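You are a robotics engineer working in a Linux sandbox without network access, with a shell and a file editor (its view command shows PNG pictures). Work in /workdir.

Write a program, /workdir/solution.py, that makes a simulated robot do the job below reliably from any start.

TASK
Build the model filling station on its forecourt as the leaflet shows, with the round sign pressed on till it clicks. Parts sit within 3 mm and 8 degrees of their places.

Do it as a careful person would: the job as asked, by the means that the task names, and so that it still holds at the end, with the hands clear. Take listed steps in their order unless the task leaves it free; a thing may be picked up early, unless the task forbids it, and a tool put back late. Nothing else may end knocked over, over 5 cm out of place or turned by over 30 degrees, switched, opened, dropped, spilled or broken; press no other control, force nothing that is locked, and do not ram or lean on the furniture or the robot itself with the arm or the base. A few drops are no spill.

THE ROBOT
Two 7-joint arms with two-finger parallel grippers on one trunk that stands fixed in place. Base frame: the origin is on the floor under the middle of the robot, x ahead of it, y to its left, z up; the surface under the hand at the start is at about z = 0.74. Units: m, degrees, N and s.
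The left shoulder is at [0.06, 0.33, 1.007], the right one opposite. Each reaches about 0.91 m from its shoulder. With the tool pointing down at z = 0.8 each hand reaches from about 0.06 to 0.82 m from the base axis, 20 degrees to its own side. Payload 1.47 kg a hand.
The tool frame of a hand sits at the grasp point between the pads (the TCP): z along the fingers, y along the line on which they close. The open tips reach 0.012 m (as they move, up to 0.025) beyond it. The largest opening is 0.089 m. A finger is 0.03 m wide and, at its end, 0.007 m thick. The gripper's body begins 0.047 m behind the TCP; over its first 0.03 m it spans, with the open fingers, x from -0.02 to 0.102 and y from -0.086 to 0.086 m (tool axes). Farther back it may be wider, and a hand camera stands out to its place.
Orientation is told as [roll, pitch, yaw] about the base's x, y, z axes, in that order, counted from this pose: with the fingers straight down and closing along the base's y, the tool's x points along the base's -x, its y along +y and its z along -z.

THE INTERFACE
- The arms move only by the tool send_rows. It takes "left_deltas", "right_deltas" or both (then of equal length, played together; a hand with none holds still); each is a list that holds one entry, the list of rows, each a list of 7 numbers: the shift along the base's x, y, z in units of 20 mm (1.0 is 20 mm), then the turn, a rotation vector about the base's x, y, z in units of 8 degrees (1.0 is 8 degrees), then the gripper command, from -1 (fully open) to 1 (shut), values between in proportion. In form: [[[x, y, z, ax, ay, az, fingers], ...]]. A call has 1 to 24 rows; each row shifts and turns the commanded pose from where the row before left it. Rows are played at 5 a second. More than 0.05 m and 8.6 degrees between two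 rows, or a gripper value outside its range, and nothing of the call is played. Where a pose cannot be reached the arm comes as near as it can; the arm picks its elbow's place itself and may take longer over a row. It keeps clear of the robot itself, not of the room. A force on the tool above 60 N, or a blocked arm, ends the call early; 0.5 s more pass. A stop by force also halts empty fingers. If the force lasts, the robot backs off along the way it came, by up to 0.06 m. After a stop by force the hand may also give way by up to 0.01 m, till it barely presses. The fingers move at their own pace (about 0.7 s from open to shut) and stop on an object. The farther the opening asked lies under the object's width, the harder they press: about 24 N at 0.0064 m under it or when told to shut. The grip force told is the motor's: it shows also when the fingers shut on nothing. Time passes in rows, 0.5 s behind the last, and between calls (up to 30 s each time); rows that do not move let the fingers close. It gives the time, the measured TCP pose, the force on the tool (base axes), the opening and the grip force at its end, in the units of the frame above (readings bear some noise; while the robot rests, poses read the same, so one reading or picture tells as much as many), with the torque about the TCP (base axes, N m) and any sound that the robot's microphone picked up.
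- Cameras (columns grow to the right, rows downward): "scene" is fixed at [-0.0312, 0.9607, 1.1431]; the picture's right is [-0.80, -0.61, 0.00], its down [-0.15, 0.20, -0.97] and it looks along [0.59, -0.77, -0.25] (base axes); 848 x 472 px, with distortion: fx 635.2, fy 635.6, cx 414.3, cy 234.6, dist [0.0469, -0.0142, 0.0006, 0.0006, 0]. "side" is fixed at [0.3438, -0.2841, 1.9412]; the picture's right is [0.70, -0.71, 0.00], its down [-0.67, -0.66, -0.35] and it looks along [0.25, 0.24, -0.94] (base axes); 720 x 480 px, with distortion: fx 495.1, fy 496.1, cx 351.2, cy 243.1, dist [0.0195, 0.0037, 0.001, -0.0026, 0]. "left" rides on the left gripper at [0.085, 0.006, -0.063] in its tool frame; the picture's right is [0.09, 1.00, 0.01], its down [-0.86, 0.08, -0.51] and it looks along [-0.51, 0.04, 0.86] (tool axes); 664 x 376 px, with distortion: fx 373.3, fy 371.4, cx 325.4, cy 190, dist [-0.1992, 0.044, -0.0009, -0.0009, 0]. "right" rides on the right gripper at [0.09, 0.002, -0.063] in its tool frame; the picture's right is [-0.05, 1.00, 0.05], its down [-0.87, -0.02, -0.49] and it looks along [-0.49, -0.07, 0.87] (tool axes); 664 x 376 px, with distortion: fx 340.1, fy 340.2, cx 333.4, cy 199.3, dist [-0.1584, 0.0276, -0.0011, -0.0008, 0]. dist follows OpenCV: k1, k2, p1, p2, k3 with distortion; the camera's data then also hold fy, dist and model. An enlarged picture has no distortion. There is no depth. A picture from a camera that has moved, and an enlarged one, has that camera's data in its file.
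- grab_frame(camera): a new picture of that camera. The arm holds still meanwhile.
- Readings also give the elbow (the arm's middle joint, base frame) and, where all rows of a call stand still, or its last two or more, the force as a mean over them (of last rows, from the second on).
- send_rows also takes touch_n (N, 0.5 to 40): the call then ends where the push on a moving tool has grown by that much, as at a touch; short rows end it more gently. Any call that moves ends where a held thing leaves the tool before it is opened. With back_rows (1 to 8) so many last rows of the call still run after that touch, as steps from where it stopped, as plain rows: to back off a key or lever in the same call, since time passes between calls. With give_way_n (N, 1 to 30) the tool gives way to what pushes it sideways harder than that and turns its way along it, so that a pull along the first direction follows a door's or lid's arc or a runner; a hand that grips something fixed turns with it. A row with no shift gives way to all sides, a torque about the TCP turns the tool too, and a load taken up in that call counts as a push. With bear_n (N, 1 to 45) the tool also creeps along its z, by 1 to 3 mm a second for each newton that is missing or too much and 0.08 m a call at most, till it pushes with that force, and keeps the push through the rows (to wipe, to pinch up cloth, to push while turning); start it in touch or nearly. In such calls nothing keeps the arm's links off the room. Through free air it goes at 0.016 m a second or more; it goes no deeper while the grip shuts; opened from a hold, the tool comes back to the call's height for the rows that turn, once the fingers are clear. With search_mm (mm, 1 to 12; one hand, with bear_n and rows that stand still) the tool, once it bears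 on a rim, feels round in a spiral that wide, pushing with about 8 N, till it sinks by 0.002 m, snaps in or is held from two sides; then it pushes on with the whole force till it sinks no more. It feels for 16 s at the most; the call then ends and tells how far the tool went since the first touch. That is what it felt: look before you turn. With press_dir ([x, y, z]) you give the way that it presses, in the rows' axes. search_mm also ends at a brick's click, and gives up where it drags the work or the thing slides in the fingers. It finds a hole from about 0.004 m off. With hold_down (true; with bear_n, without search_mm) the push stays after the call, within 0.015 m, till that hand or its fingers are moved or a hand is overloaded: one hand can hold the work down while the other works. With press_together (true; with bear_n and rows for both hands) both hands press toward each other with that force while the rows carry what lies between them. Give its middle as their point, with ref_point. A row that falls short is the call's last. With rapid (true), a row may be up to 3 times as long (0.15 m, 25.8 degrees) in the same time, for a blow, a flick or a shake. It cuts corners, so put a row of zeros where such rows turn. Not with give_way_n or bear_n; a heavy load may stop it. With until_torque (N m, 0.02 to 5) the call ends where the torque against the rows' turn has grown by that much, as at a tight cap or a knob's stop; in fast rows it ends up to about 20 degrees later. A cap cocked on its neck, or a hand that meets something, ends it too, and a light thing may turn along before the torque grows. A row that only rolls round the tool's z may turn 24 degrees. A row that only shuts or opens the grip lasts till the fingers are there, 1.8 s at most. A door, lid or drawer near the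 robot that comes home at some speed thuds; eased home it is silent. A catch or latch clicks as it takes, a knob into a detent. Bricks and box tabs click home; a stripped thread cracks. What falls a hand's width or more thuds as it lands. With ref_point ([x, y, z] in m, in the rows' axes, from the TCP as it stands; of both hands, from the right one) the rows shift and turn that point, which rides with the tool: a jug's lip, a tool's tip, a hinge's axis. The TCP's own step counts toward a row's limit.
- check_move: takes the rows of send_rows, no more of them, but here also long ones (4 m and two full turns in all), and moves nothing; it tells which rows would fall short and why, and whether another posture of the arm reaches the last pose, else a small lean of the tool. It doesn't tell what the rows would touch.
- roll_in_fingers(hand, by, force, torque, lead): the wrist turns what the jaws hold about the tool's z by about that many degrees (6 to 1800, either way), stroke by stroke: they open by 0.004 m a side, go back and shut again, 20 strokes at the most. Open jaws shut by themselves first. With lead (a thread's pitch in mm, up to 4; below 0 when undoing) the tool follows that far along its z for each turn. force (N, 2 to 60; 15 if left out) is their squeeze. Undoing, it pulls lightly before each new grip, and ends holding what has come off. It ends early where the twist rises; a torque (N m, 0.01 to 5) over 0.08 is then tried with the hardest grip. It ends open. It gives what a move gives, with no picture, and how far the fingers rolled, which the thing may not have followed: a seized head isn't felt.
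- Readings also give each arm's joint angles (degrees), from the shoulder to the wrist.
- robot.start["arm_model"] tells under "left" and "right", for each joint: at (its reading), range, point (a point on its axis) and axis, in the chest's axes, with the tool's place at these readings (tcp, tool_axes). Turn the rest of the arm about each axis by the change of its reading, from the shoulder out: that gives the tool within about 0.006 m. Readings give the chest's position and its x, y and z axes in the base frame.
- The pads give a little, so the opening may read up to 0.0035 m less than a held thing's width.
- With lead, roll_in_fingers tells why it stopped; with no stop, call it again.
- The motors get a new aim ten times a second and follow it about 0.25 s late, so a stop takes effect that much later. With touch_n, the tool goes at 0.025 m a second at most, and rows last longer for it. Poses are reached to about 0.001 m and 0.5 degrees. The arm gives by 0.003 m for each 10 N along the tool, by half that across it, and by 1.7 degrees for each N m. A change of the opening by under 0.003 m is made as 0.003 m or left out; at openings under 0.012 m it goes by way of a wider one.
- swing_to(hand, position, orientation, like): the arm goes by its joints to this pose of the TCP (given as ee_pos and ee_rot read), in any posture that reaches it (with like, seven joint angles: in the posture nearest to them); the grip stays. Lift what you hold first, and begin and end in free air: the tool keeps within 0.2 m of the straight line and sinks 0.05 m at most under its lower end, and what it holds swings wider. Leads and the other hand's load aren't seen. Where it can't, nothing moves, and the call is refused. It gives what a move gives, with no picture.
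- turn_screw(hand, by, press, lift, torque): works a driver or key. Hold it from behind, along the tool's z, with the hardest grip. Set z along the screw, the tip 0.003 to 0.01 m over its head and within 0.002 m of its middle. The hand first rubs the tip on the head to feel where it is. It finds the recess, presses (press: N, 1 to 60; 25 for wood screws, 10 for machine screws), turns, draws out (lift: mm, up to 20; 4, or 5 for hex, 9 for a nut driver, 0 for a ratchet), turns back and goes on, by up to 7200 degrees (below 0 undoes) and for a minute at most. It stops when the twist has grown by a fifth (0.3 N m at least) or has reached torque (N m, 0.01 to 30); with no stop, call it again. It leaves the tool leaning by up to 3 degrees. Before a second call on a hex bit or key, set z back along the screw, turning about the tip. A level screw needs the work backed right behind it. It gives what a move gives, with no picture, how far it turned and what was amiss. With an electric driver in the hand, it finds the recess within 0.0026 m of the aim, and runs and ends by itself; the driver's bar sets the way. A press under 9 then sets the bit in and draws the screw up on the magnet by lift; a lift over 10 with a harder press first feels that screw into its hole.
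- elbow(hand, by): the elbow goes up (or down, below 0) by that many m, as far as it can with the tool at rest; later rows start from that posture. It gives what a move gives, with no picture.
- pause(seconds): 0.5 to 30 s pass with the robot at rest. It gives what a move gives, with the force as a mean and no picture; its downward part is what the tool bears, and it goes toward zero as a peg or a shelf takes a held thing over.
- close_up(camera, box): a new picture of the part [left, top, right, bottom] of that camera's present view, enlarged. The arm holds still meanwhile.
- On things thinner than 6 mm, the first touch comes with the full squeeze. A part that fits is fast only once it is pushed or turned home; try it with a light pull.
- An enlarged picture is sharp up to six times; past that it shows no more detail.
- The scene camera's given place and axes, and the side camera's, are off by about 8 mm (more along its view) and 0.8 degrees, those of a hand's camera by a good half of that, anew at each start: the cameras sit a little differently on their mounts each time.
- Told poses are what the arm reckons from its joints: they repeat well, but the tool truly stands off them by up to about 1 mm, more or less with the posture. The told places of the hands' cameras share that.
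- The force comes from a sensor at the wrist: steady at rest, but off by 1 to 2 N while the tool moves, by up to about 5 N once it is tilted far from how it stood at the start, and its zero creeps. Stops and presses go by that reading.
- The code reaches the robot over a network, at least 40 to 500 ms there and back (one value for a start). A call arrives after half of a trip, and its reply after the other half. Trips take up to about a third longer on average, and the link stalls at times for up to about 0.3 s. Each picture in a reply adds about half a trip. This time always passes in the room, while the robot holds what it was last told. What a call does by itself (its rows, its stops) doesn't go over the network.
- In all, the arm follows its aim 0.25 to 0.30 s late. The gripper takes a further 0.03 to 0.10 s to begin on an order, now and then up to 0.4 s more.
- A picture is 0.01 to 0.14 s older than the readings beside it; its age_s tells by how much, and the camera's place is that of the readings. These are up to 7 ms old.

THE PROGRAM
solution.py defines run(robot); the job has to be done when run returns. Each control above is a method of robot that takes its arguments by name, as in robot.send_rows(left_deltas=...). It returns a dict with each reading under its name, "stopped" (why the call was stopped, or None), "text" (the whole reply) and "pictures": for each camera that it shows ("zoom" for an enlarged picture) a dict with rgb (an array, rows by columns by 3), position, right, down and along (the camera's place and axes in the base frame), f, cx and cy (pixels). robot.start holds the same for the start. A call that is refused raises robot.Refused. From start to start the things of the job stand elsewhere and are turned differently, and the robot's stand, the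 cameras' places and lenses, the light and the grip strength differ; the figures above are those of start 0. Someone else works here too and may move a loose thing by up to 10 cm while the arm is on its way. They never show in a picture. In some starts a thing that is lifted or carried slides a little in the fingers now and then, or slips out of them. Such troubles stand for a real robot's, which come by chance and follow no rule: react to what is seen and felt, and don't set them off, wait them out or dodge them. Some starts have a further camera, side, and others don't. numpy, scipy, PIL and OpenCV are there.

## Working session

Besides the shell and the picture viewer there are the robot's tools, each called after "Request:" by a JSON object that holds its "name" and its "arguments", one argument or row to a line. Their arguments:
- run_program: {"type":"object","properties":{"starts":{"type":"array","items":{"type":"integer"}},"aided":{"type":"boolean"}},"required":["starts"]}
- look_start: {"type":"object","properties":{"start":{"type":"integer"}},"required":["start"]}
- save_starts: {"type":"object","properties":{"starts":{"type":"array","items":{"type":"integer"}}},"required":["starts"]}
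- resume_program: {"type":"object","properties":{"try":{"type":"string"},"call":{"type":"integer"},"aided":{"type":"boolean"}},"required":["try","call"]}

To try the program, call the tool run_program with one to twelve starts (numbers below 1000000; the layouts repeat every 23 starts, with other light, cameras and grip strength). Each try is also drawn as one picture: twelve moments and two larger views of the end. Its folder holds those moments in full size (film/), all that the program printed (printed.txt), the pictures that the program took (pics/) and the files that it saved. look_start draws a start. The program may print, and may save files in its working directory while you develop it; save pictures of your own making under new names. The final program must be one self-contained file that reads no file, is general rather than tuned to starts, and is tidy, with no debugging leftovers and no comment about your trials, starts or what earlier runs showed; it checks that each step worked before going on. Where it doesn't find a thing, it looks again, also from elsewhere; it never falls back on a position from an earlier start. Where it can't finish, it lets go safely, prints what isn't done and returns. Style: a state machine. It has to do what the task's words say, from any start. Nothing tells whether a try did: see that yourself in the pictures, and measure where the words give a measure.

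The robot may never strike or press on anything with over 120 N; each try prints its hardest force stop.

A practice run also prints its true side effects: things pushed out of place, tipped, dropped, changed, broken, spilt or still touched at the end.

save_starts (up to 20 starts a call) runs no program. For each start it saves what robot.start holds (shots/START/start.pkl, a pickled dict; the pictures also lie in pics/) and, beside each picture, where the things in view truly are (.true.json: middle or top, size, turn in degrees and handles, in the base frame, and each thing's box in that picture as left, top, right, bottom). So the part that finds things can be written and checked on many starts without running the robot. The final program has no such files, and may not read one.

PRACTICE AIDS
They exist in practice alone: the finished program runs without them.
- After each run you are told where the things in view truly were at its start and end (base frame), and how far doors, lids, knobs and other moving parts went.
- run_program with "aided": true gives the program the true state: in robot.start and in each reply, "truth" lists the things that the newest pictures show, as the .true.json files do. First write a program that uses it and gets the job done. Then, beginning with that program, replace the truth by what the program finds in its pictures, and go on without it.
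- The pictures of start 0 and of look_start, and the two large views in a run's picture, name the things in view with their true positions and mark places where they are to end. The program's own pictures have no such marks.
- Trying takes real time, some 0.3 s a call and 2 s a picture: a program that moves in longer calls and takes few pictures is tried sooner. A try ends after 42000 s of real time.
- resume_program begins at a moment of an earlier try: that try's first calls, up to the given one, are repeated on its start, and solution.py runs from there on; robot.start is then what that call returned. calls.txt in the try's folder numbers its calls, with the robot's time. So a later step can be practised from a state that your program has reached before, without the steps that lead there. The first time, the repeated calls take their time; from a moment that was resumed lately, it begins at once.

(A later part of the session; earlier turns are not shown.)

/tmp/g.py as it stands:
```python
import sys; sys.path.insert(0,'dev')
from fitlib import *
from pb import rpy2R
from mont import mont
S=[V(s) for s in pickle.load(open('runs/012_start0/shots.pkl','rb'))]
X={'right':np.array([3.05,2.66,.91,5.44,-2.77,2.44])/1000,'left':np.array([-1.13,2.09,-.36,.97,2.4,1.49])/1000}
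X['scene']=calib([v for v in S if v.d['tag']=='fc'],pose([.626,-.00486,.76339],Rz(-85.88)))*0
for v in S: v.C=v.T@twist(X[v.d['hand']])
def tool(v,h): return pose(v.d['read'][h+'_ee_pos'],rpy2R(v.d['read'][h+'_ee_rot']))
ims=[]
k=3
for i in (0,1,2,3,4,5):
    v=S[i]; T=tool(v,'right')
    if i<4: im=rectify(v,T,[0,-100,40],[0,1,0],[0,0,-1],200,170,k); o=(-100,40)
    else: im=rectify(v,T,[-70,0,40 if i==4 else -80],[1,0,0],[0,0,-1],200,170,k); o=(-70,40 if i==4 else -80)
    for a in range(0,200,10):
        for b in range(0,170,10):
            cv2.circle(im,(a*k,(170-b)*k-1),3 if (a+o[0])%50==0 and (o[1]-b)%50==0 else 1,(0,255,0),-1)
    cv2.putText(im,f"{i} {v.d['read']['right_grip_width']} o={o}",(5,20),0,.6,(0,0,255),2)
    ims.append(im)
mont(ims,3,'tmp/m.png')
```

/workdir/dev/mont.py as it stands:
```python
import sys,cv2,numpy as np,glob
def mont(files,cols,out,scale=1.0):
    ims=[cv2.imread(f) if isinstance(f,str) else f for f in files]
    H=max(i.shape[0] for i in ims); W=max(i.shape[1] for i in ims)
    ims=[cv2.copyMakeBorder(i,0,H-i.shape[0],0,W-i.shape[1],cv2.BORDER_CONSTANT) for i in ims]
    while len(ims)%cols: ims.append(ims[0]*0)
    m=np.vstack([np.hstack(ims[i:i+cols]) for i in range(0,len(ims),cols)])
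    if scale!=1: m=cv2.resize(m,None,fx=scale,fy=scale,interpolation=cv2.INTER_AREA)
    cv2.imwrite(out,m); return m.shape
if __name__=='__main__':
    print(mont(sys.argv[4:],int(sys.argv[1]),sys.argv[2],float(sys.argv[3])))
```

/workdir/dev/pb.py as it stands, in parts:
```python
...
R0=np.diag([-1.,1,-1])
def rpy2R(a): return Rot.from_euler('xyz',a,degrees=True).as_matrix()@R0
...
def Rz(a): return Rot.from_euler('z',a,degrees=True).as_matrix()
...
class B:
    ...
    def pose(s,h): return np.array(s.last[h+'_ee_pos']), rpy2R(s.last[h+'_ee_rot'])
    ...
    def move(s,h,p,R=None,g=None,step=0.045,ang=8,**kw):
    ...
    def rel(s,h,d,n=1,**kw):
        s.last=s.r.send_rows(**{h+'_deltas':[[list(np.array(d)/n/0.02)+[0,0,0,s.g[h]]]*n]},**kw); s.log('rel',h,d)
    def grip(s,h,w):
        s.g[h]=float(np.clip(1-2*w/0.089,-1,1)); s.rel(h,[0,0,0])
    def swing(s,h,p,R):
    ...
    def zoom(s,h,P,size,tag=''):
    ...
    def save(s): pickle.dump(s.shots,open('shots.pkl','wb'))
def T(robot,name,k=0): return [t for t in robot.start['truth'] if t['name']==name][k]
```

View /workdir/tmp/m.png

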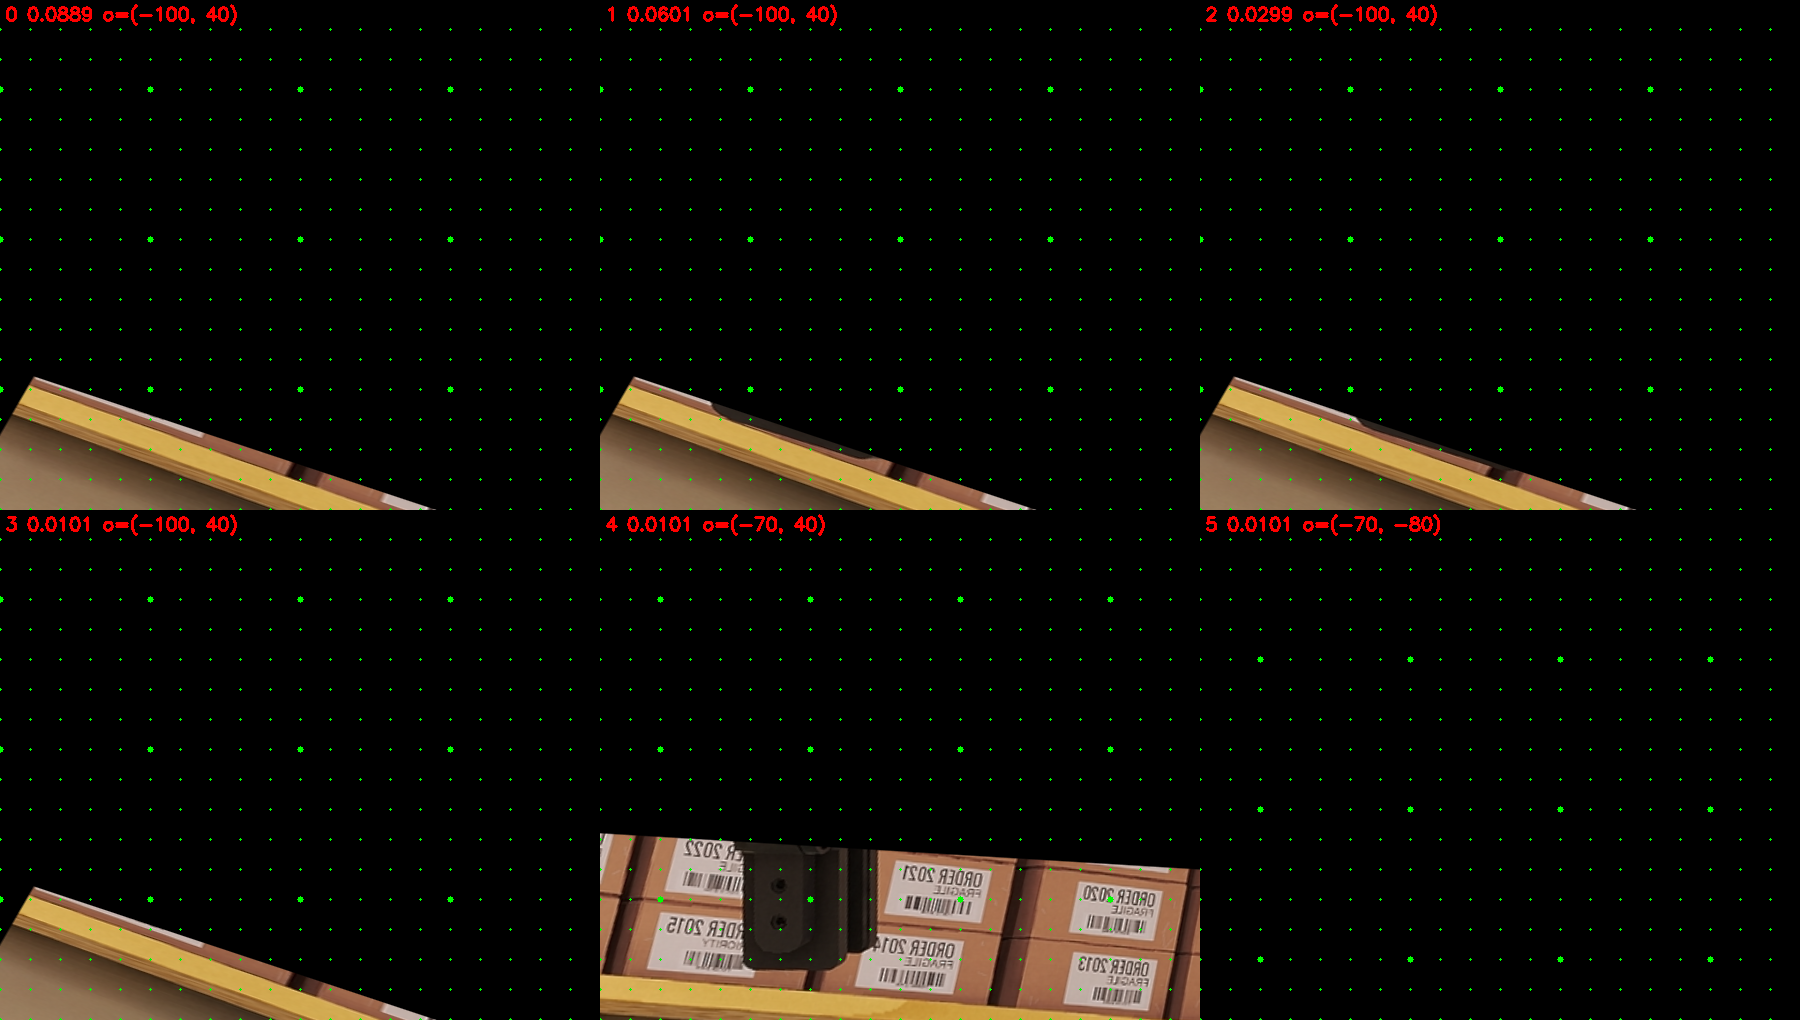

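```bash
cd /workdir; cat dev/pb.py > solution.py; cat >> solution.py <<'E'
def run(robot):
    b=B(robot)
    try: go(b,robot)
    finally: b.save()
def go(b,robot):
    S=np.array([0.5,0.25,1.05])
    b.swing('left',S,rpy2R([0,0,127]))
    P=S+[0,0,.04]
    for w in(.089,.06,.03,.01):
        b.grip('left',w); b.zoom('scene',P,.18,'gx')
    b.swing('left',S,rpy2R([0,0,217]))
    b.zoom('scene',P+[0,0,.02],.22,'gy'); b.zoom('scene',P+[0,0,.1],.4,'gy')
    b.zoom('side',[.3,.3,1.2],.6,'arm')
E
sed -i "s/012_start0/013_start0/; s/^X\['scene'\]=.*/X['scene']=X['side']=np.array([-1.18,-.64,-2.94,-4.87,-2.06,5.16])\/1000/; s/tool(v,'right')/tool(v,'left')/; s/right_grip/left_grip/" /tmp/g.py
```

```text
(no output)
```

Request:
{"name": "run_program", "arguments": {
  "starts": [0]
}}

```text
start 0: the program ran to its end; ended at 19 s after 13 calls; force stops 0; side effects: none; picture: runs/013_start0/film.png
truly, at the start (base frame, m): shop front middle [0.762, 0.267, 0.786], turned 94.0 degrees; long shop wall middle [0.657, 0.26, 0.786], turned -86.0 degrees; short shop wall middle [0.706, 0.304, 0.786], turned -176.0 degrees; short shop wall middle [0.726, 0.23, 0.786], turned -177.0 degrees; shop roof middle [0.545, 0.312, 0.757], turned 87.0 degrees; red fuel pump middle [0.668, -0.205, 0.777], turned 118.0 degrees; green fuel pump middle [0.674, -0.259, 0.777], turned -28.0 degrees; canopy column middle [0.786, -0.204, 0.798], turned 90.0 degrees; canopy column middle [0.781, -0.237, 0.798], turned 16.0 degrees; station canopy middle [0.605, -0.296, 0.754], turned 138.0 degrees; sign pole middle [0.81, -0.296, 0.798], turned 96.0 degrees; model taxi middle [0.406, 0.304, 0.756], turned -155.0 degrees; round sign middle [0.622, -0.224, 0.754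], turned -103.0 degrees; plaster forecourt middle [0.626, -0.005, 0.758], turned -86.0 degrees; blue project board middle [0.656, -0.003, 0.75], turned -86.0 degrees
truly, at the end (base frame, m): shop front middle [0.762, 0.267, 0.786], turned 94.0 degrees; long shop wall middle [0.657, 0.26, 0.786], turned -86.0 degrees; short shop wall middle [0.706, 0.304, 0.786], turned -176.0 degrees; short shop wall middle [0.726, 0.23, 0.786], turned -177.0 degrees; shop roof middle [0.545, 0.312, 0.757], turned 87.0 degrees; red fuel pump middle [0.668, -0.205, 0.777], turned 118.0 degrees; green fuel pump middle [0.674, -0.259, 0.777], turned -28.0 degrees; canopy column middle [0.786, -0.204, 0.798], turned 90.0 degrees; canopy column middle [0.781, -0.237, 0.798], turned 16.0 degrees; station canopy middle [0.605, -0.296, 0.754], turned 138.0 degrees; sign pole middle [0.81, -0.296, 0.798], turned 96.0 degrees; model taxi middle [0.406, 0.304, 0.756], turned -155.0 degrees; round sign middle [0.622, -0.224, 0.754], turned -103.0 degrees; plaster forecourt middle [0.626, -0.005, 0.758], turned -86.0 degrees; blue project board middle [0.656, -0.003, 0.75], turned -86.0 degrees
[ 10  -6   0 110   0  76 -43] 0.0 swing left [0.5  0.25 1.05] -> [0.5002, 0.2499, 1.0497] [-0.1, 0.2, 127.1] None F [-0.1, 0.4, -0.1] w 0.0889 0.0 q [ 11  -6  -1 110   0  76 -42] t 4.6 []
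rel left [0 0 0] -> [0.5003, 0.2501, 1.0496] [-0.1, 0.2, 127.2] None F [0.0, 0.3, -0.4] w 0.0889 0.0 q [ 11  -6  -1 110   0  76 -42] t 5.8 []
rel left [0 0 0] -> [0.5003, 0.2501, 1.0497] [-0.1, 0.2, 127.2] None F [0.1, 0.4, -0.2] w 0.0601 0.0 q [ 11  -6  -1 110   0  76 -42] t 8.2 []
rel left [0 0 0] -> [0.5003, 0.2501, 1.0497] [-0.1, 0.2, 127.2] None F [-0.1, 0.6, -0.2] w 0.0299 0.1 q [ 11  -6  -1 110   0  76 -42] t 10.4 []
rel left [0 0 0] -> [0.5003, 0.2501, 1.0497] [-0.1, 0.2, 127.2] None F [0.0, 0.5, -0.3] w 0.0101 0.1 q [ 11  -6  -1 110   0  76 -42] t 12.5 []
[ 10  -6   0 110   0  76  47] 0.0 swing left [0.5  0.25 1.05] -> [0.5003, 0.2504, 1.0498] [-0.1, 0.2, -143.1] None F [0.4, 0.1, 0.2] w 0.0101 0.1 q [  6  -6   4 110   0  76  47] t 16.2 []
```

```bash
cd /workdir; rm tmp/m.png; python3 /tmp/g.py
```

```text
(no output)
```

View /workdir/tmp/m.png

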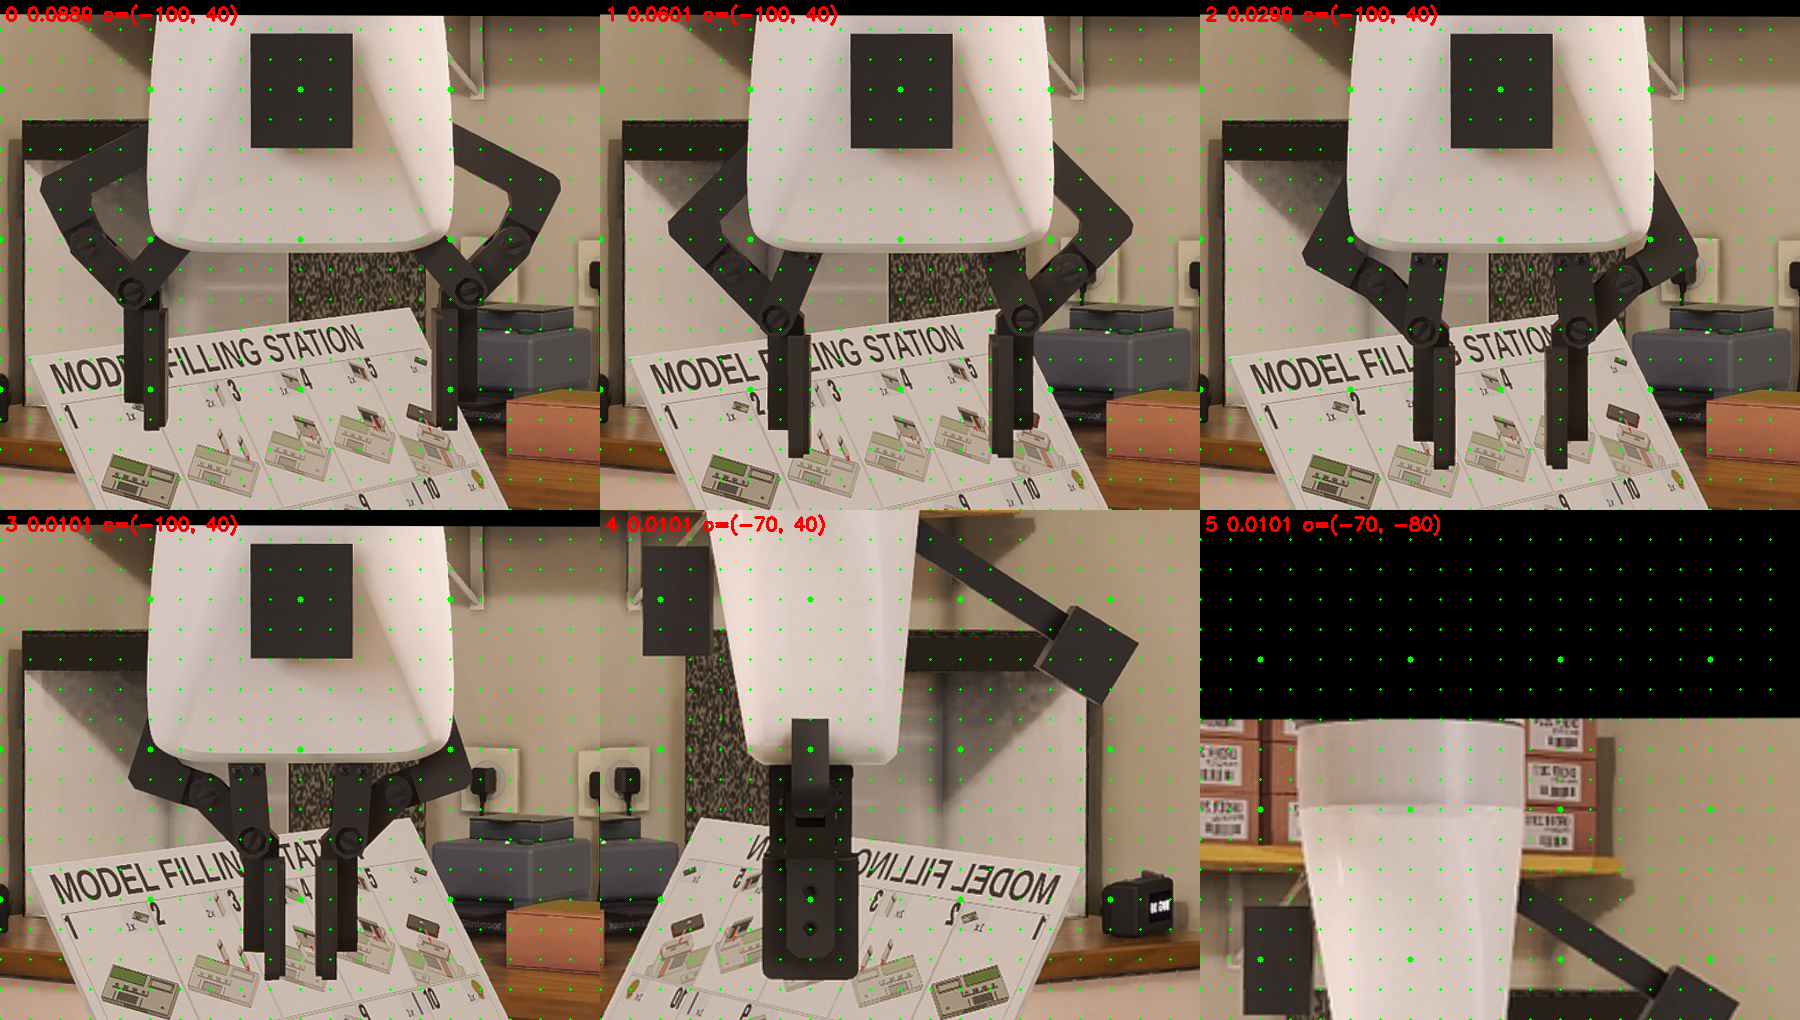

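```bash
cd /workdir
cat dev/pb.py > solution.py; cat >> solution.py <<'E'
def run(robot):
    b=B(robot)
    try: go(b,robot)
    finally: b.save()
def tip(w): return 0.012+np.sqrt(.055**2-(w/2-.009)**2)-.042
F0=np.array([.626,-.00486,.76339]); FY=-85.88; ZB=F0[2]-.016
def raw(b,h,rows,**kw):
    b.last=b.r.send_rows(**{h+'_deltas':[[list(np.array(d)/0.02)+[0,0,0,b.g[h]] for d in rows]]},**kw)
def say(b,h,tag,goal):
    L=b.last; e=Rz(FY).T@(np.array(L[h+'_ee_pos'])-goal)*1000
    print(tag,np.round(e,1),L[h+'_ee_rot'],'F',L[h+'_force'],'w',L[h+'_grip_width'],'t',L['time_s'],L['stopped'],[l for l in L['text'].split('\n') if not l.startswith(('left_','right_','chest','time_s','left joints','right joints','stopped'))])
def trial(b,h,xy,yaw,w,ztip,sock,zrim,tyaw,tilt=0):
    b.log=lambda *a:None
    Rg=Rot.from_euler('y',tilt,degrees=True).as_matrix()
    R=Rz(yaw)@Rg@R0; g=np.array([0,0,ztip])-(Rg@R0)[:,2]*tip(w)
    p=np.array([*xy,ZB])+Rz(yaw)@g
    b.swing(h,p+[0,0,.12],R); b.grip(h,w+.012); b.move(h,p+[0,0,.045],R); b.move(h,p,R,touch_n=5); b.grip(h,0)
    say(b,h,'gripped',p); pm,Rm=b.pose(h); g=Rz(yaw).T@(pm-[*xy,ZB]); g[1]=0
    b.move(h,p+[0,0,.12]); R=Rz(FY+tyaw)@Rg@R0
    goal=F0+Rz(FY)@[*sock,zrim]+Rz(FY+tyaw)@g
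    b.swing(h,goal+[0,0,.1],R); b.move(h,goal+[0,0,.012],R)
    for off in((0,0),(.8,0),(0,.8),(-1.2,-1.2),(2,1)):
        o=Rz(FY)@[*off,0]/1000
        b.move(h,goal+o+[0,0,.002],R); say(b,h,f'-- above {off}',goal)
        raw(b,h,[[0,0,-.004]]*5,touch_n=3); say(b,h,'down',goal)
        if b.pose(h)[0][2]-goal[2]>-.002:
            raw(b,h,[[0,0,0]]*2,bear_n=8,search_mm=4,press_dir=[0,0,-1]); say(b,h,'search',goal)
        b.zoom(h,F0+Rz(FY)@[*sock,zrim+.01],.06,'in')
        if off!=(2,1): b.rel(h,[0,0,.025]); say(b,h,'up',goal)
    b.grip(h,w+.01); b.rel(h,[0,0,.15],5)
def go(b,robot):
    b.swing('right',[0.45,-0.25,1.05],rpy2R([0,0,180]))
    trial(b,'right',(.6684,-.2048),117.84,.014,.02,(-.06,-.012),.004,180)
    trial(b,'right',(.7857,-.2039),180.05,.012,.06,(-.1,-.012),.004,270,15)
    b.swing('right',[0.4,-0.5,1.05],rpy2R([0,0,180]))
    b.swing('left',[0.45,0.3,1.05],rpy2R([0,0,180]))
    trial(b,'left',(.657,.2597),93.75,.008,.045,(.082,.036),0,180,15)
E
```

```text
(no output)
```

Request:
{"name": "run_program", "arguments": {
  "starts": [0]
}}

```text
start 0: the program ran to its end; ended at 396 s after 107 calls; force stops 0; side effects: none; picture: runs/014_start0/film.png
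truly, at the start (base frame, m): shop front middle [0.762, 0.267, 0.786], turned 94.0 degrees; long shop wall middle [0.657, 0.26, 0.786], turned -86.0 degrees; short shop wall middle [0.706, 0.304, 0.786], turned -176.0 degrees; short shop wall middle [0.726, 0.23, 0.786], turned -177.0 degrees; shop roof middle [0.545, 0.312, 0.757], turned 87.0 degrees; red fuel pump middle [0.668, -0.205, 0.777], turned 118.0 degrees; green fuel pump middle [0.674, -0.259, 0.777], turned -28.0 degrees; canopy column middle [0.786, -0.204, 0.798], turned 90.0 degrees; canopy column middle [0.781, -0.237, 0.798], turned 16.0 degrees; station canopy middle [0.605, -0.296, 0.754], turned 138.0 degrees; sign pole middle [0.81, -0.296, 0.798], turned 96.0 degrees; model taxi middle [0.406, 0.304, 0.756], turned -155.0 degrees; round sign middle [0.622, -0.224, 0.754], turned -103.0 degrees; plaster forecourt middle [0.626, -0.005, 0.758], turned -86.0 degrees; blue project board middle [0.656, -0.003, 0.75], turned -86.0 degrees
truly, at the end (base frame, m): shop front middle [0.762, 0.267, 0.786], turned 94.0 degrees; long shop wall middle [0.671, -0.087, 0.802], turned -85.0 degrees; short shop wall middle [0.706, 0.303, 0.786], turned -176.0 degrees; short shop wall middle [0.726, 0.23, 0.786], turned -177.0 degrees; shop roof middle [0.545, 0.312, 0.757], turned 87.0 degrees; red fuel pump middle [0.615, 0.051, 0.797], turned 92.0 degrees; green fuel pump middle [0.674, -0.259, 0.777], turned -28.0 degrees; canopy column middle [0.549, 0.087, 0.771], turned 95.0 degrees; canopy column middle [0.781, -0.238, 0.798], turned 13.0 degrees; station canopy middle [0.605, -0.296, 0.754], turned 138.0 degrees; sign pole middle [0.81, -0.296, 0.798], turned 96.0 degrees; model taxi middle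 [0.406, 0.304, 0.756], turned -155.0 degrees; round sign middle [0.621, -0.224, 0.754], turned -103.0 degrees; plaster forecourt middle [0.621, -0.008, 0.758], turned -87.0 degrees; blue project board middle [0.656, -0.003, 0.75], turned -86.0 degrees; club t-shirt middle [0.92, 0.05, 0.776], its own corners (two of the hem, then the upper outer ends) [[0.92, -0.031, 0.741], [0.896, 0.047, 0.741], [1.015, 0.076, 0.743], [0.857, -0.014, 0.744]], the middle of its top edge [0.964, 0.147, 0.741], 17% lying open
's line, as far along as the tool got []
search [ 0.3  2.3 -0.1] [-0.3, 15.1, 92.7] F [-0.8, 1.2, 7.3] w 0.0079 t 298.7 None ['the left tool went since the first touch: [0.0015, 0.0006, -0.0001]']
up [-0.5  1.4 18. ] [-0.2, 14.8, 93.8] F [-0.2, -0.2, -0.5] w 0.0079 t 300.8 None []
-- above (0.8, 0) [ 0.6 -0.1  2.5] [0.3, 15.0, 94.4] F [0.2, -0.3, -1.5] w 0.0079 t 302.9 None []
down [ 0.8  0.8 -0.1] [0.3, 15.1, 94.4] F [0.1, 0.0, 0.3] w 0.0079 t 304.4 stopped in row 3 (left hand): the force on the tool changed by as much as was asked; the commanded pose now lies on the row's line, as far along as the tool got []
search [ 1.2  2.3 -0.2] [-0.4, 15.4, 92.8] F [0.6, -1.3, 6.1] w 0.0079 t 322.1 None ['the left tool went since the first touch: [0.001, 0.0003, -0.0001]']
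up [ 0.4  0.3 15.7] [0.2, 14.9, 94.0] F [-0.1, -0.5, -1.7] w 0.0079 t 324.0 None []
-- above (0, 0.8) [0.5 0.6 2.8] [0.1, 15.0, 94.5] F [-0.2, 0.2, -1.5] w 0.0079 t 325.4 None []
down [0.5 1.7 0.1] [0.0, 15.2, 94.5] F [-0.2, -0.4, 0.5] w 0.0079 t 327.1 stopped in row 4 (left hand): the force on the tool changed by as much as was asked; the commanded pose now lies on the row's line, as far along as the tool got []
search [ 1.3  3.3 -0.3] [-0.2, 15.7, 94.1] F [0.9, -1.0, 6.5] w 0.0079 t 345.0 None ['the left tool went since the first touch: [0.0011, -0.0004, -0.0002]']
up [ 0.4  1.2 16.8] [-0.1, 15.1, 94.1] F [0.1, -0.2, -0.9] w 0.0079 t 347.8 None []
-- above (-1.2, -1.2) [-1.3 -1.1  2.4] [-0.1, 15.1, 94.1] F [0.0, -0.2, -1.0] w 0.0079 t 349.1 None []
down [-0.5 -1.   0.2] [-0.1, 15.3, 94.1] F [-0.2, -0.3, 0.5] w 0.0079 t 350.8 stopped in row 3 (left hand): the force on the tool changed by as much as was asked; the commanded pose now lies on the row's line, as far along as the tool got []
search [-0.6  1.7 -0.5] [-0.4, 15.8, 94.6] F [0.2, -0.2, 6.5] w 0.0079 t 368.6 None ['the left tool went since the first touch: [0.0013, -0.0003, 0.0]']
up [-1.5 -0.5 15.9] [0.2, 14.9, 94.3] F [-0.5, 0.2, -1.2] w 0.0079 t 370.7 None []
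-- above (2, 1) [2.3 0.9 3.4] [0.1, 15.0, 94.3] F [0.2, 0.0, -1.1] w 0.0079 t 371.9 None []
down [2.9 1.6 0. ] [0.1, 15.2, 94.3] F [0.1, -0.5, 0.3] w 0.0079 t 373.5 stopped in row 3 (left hand): the force on the tool changed by as much as was asked; the commanded pose now lies on the row's line, as far along as the tool got []
search [ 3.   3.1 -0.7] [-0.2, 15.9, 94.7] F [-0.6, -0.1, 7.7] w 0.0079 t 391.4 None ['the left tool went since the first touch: [0.0014, -0.0004, -0.0003]']
```

```bash
cd /workdir; sed 's/the commanded pose now lies.*got//; s/the force on the tool changed by as much as was asked/TOUCH/; s/(right hand)//; s/(left hand)//' runs/014_start0/printed.txt | cut -c1-330 | grep -v "^up"
```

```text
[ 12 -16   0 120   0  76  12] 0.0 swing right [ 0.45 -0.25  1.05] -> [0.4499, -0.2501, 1.0499] [0.1, 0.0, 179.7] None F [-0.1, 0.0, 0.1] w 0.0889 0.1 q [ 12 -16   0 120   0  76  12] t 5.3 []
[12 32  0 82  0 66 74] 0.0 gripped [-0.4 -0.6 -0.3] [0.0, 0.1, 117.8] F [0.0, 0.0, -0.1] w 0.0144 t 15.5 None []
[ 35  45   0  61   0  74 121] 0.0 -- above (0, 0) [ 0.3 -1.3  1.3] [-0.2, 0.1, 94.2] F [-0.2, -0.2, -0.2] w 0.0144 t 22.8 None []
down [ 0.2 -0.7 -0.8] [-0.1, 0.1, 94.2] F [0.5, 0.5, -0.4] w 0.014 t 24.3 stopped in row 3 : TOUCH;  []
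search [ 0.7  0.7 -7.8] [-0.7, -0.1, 92.9] F [2.4, 1.4, 7.1] w 0.014 t 42.5 None ['the right tool went since the first touch: [0.0011, -0.0005, 0.0]']
-- above (0.8, 0) [ 0.1 -0.6  2.3] [0.0, -0.2, 94.3] F [-0.1, 0.1, -0.4] w 0.014 t 45.9 None []
down [0.3 0.3 0. ] [0.1, -0.2, 94.3] F [0.1, -0.2, 0.2] w 0.014 t 47.5 stopped in row 3 : TOUCH;  []
search [ 1.3 -4.  -7.9] [0.2, 0.2, 94.2] F [0.0, -0.5, 0.7] w 0.014 t 54.8 stopped in row 2 : it sank and bears again, or is held from two sides; the commanded pose is now the measured one ['the right tool went since the first touch: [-0.0054, -0.002, -0.008]']
-- above (0, 0.8) [0.  0.8 2.4] [-0.1, -0.1, 94.2] F [0.0, 0.1, 0.2] w 0.014 t 58.2 None []
down [ 0.1  0.9 -0.3] [-0.1, 0.0, 94.2] F [-0.1, 0.3, -0.1] w 0.014 t 59.8 stopped in row 3 : TOUCH;  []
search [-1.4  2.6  0. ] [-0.4, -0.2, 93.1] F [-0.5, 1.0, 8.2] w 0.014 t 77.4 None ['the right tool went since the first touch: [0.0005, 0.0012, 0.0]']
-- above (-1.2, -1.2) [-0.6 -1.1  3.3] [0.0, 0.0, 94.1] F [-0.7, -0.3, 0.0] w 0.014 t 80.8 None []
down [-1.3 -0.5 -0.1] [0.0, 0.1, 94.1] F [-0.3, 0.1, 0.4] w 0.014 t 82.4 stopped in row 3 : TOUCH;  []
search [ 1.1 -6.2 -8.3] [-0.1, 0.0, 94.1] F [-0.1, -0.2, 0.9] w 0.014 t 93.9 stopped in row 2 : it sank and bears again, or is held from two sides; the commanded pose is now the measured one ['the right tool went since the first touch: [-0.0065, -0.0032, -0.0081]']
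-- above (2, 1) [2.5 1.1 2.7] [-0.3, -0.1, 94.1] F [0.0, 0.0, 0.2] w 0.014 t 97.2 None []
down [ 2.3  1.1 -0.2] [-0.2, -0.1, 94.1] F [-0.1, 0.4, 0.3] w 0.014 t 98.8 stopped in row 3 : TOUCH;  []
search [ 1.6  3.3 -0.3] [-0.3, -0.1, 93.0] F [-1.3, 0.1, 8.4] w 0.014 t 116.4 None ['the right tool went since the first touch: [0.0012, 0.0006, 0.0]']
[11 44  0 60 -3 61 12] 0.0 gripped [-0.  -0.4 -0.9] [0.3, 15.0, 180.0] F [-0.2, 0.0, 0.1] w 0.0119 t 132.3 None []
[ 41  35   0  75 -10  59  41] 0.0 -- above (0, 0) [ 0.  -0.2  1.5] [0.0, 15.1, -175.9] F [-0.2, -0.1, 0.2] w 0.0119 t 138.5 None []
down [0.  0.2 0. ] [0.0, 15.1, -175.9] F [-0.4, 0.0, 0.4] w 0.0119 t 140.1 stopped in row 3 : TOUCH;  []
search [-1.5  1.3 -0.2] [-0.6, 15.6, -177.1] F [0.1, -0.5, 7.5] w 0.0119 t 157.7 None ['the right tool went since the first touch: [0.0005, 0.0006, -0.0001]']
-- above (0.8, 0) [0.5 0.9 3.2] [-0.4, 15.3, -176.1] F [-0.5, -0.1, -0.1] w 0.0119 t 160.9 None []
down [-0.   0.5  0.1] [-0.4, 15.3, -176.0] F [-0.1, 0.0, 0.2] w 0.0119 t 162.5 stopped in row 3 : TOUCH;  []
search [-0.6  1.8 -0.3] [-0.3, 15.6, -177.4] F [-0.6, -1.0, 8.2] w 0.0119 t 180.2 None ['the right tool went since the first touch: [0.0005, 0.0002, 0.0]']
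-- above (0, 0.8) [-0.5  0.9  3.2] [-0.1, 15.3, -175.8] F [-0.6, -0.2, 0.0] w 0.0119 t 183.5 None []
down [-0.8  1.2  0. ] [-0.1, 15.2, -175.8] F [-0.3, -0.3, 0.7] w 0.0119 t 185.2 stopped in row 3 : TOUCH;  []
search [-1.9  2.3 -0.2] [-0.1, 15.3, -177.1] F [-1.7, -0.9, 8.2] w 0.0119 t 202.8 None ['the right tool went since the first touch: [0.0007, 0.0005, 0.0]']
-- above (-1.2, -1.2) [-1.1 -0.4  2.8] [-0.6, 15.1, -176.2] F [-0.3, -0.1, -0.1] w 0.0119 t 206.2 None []
down [-1.3 -0.2 -0.2] [-0.6, 15.1, -176.2] F [-0.2, 0.0, 0.7] w 0.0119 t 207.8 stopped in row 3 : TOUCH;  []
search [-1.7  0.8 -0.2] [-0.8, 15.5, -175.7] F [-0.9, 0.0, 7.5] w 0.0119 t 225.6 None ['the right tool went since the first touch: [0.0007, 0.0, 0.0]']
-- above (2, 1) [1.4 1.5 2.7] [0.1, 15.2, -175.9] F [0.1, 0.0, 0.2] w 0.0119 t 229.0 None []
down [ 1.1  1.7 -0.2] [0.1, 15.2, -175.9] F [-0.1, -0.3, 0.7] w 0.0119 t 230.6 stopped in row 3 : TOUCH;  []
search [ 0.2  2.7 -0.1] [-1.2, 15.3, -176.9] F [-2.2, 3.6, 7.8] w 0.0119 t 248.2 None ['the right tool went since the first touch: [0.0006, 0.0004, 0.0]']
[-27 -19   0 123   0  77 -27] 0.0 [  4 -17   0 121   0  76   4] 0.0 [  1  25   0  89  17  65 -92] 0.0 gripped [ 0.2  0.  -0. ] [0.3, 14.9, 93.8] F [0.2, -0.2, 0.2] w 0.0079 t 272.5 None []
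[ 30  54   0  44  13  73 -59] 0.0 -- above (0, 0) [0.4 0.  3.3] [0.1, 14.9, 93.7] F [0.0, 0.2, -1.0] w 0.0079 t 279.4 None []
down [ 0.8  0.7 -0.2] [0.1, 14.9, 93.7] F [-0.1, 0.0, 1.3] w 0.0079 t 281.0 stopped in row 3 : TOUCH;  []
search [ 0.3  2.3 -0.1] [-0.3, 15.1, 92.7] F [-0.8, 1.2, 7.3] w 0.0079 t 298.7 None ['the left tool went since the first touch: [0.0015, 0.0006, -0.0001]']
-- above (0.8, 0) [ 0.6 -0.1  2.5] [0.3, 15.0, 94.4] F [0.2, -0.3, -1.5] w 0.0079 t 302.9 None []
down [ 0.8  0.8 -0.1] [0.3, 15.1, 94.4] F [0.1, 0.0, 0.3] w 0.0079 t 304.4 stopped in row 3 : TOUCH;  []
search [ 1.2  2.3 -0.2] [-0.4, 15.4, 92.8] F [0.6, -1.3, 6.1] w 0.0079 t 322.1 None ['the left tool went since the first touch: [0.001, 0.0003, -0.0001]']
-- above (0, 0.8) [0.5 0.6 2.8] [0.1, 15.0, 94.5] F [-0.2, 0.2, -1.5] w 0.0079 t 325.4 None []
down [0.5 1.7 0.1] [0.0, 15.2, 94.5] F [-0.2, -0.4, 0.5] w 0.0079 t 327.1 stopped in row 4 : TOUCH;  []
search [ 1.3  3.3 -0.3] [-0.2, 15.7, 94.1] F [0.9, -1.0, 6.5] w 0.0079 t 345.0 None ['the left tool went since the first touch: [0.0011, -0.0004, -0.0002]']
-- above (-1.2, -1.2) [-1.3 -1.1  2.4] [-0.1, 15.1, 94.1] F [0.0, -0.2, -1.0] w 0.0079 t 349.1 None []
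down [-0.5 -1.   0.2] [-0.1, 15.3, 94.1] F [-0.2, -0.3, 0.5] w 0.0079 t 350.8 stopped in row 3 : TOUCH;  []
search [-0.6  1.7 -0.5] [-0.4, 15.8, 94.6] F [0.2, -0.2, 6.5] w 0.0079 t 368.6 None ['the left tool went since the first touch: [0.0013, -0.0003, 0.0]']
-- above (2, 1) [2.3 0.9 3.4] [0.1, 15.0, 94.3] F [0.2, 0.0, -1.1] w 0.0079 t 371.9 None []
down [2.9 1.6 0. ] [0.1, 15.2, 94.3] F [0.1, -0.5, 0.3] w 0.0079 t 373.5 stopped in row 3 : TOUCH;  []
search [ 3.   3.1 -0.7] [-0.2, 15.9, 94.7] F [-0.6, -0.1, 7.7] w 0.0079 t 391.4 None ['the left tool went since the first touch: [0.0014, -0.0004, -0.0003]']
```

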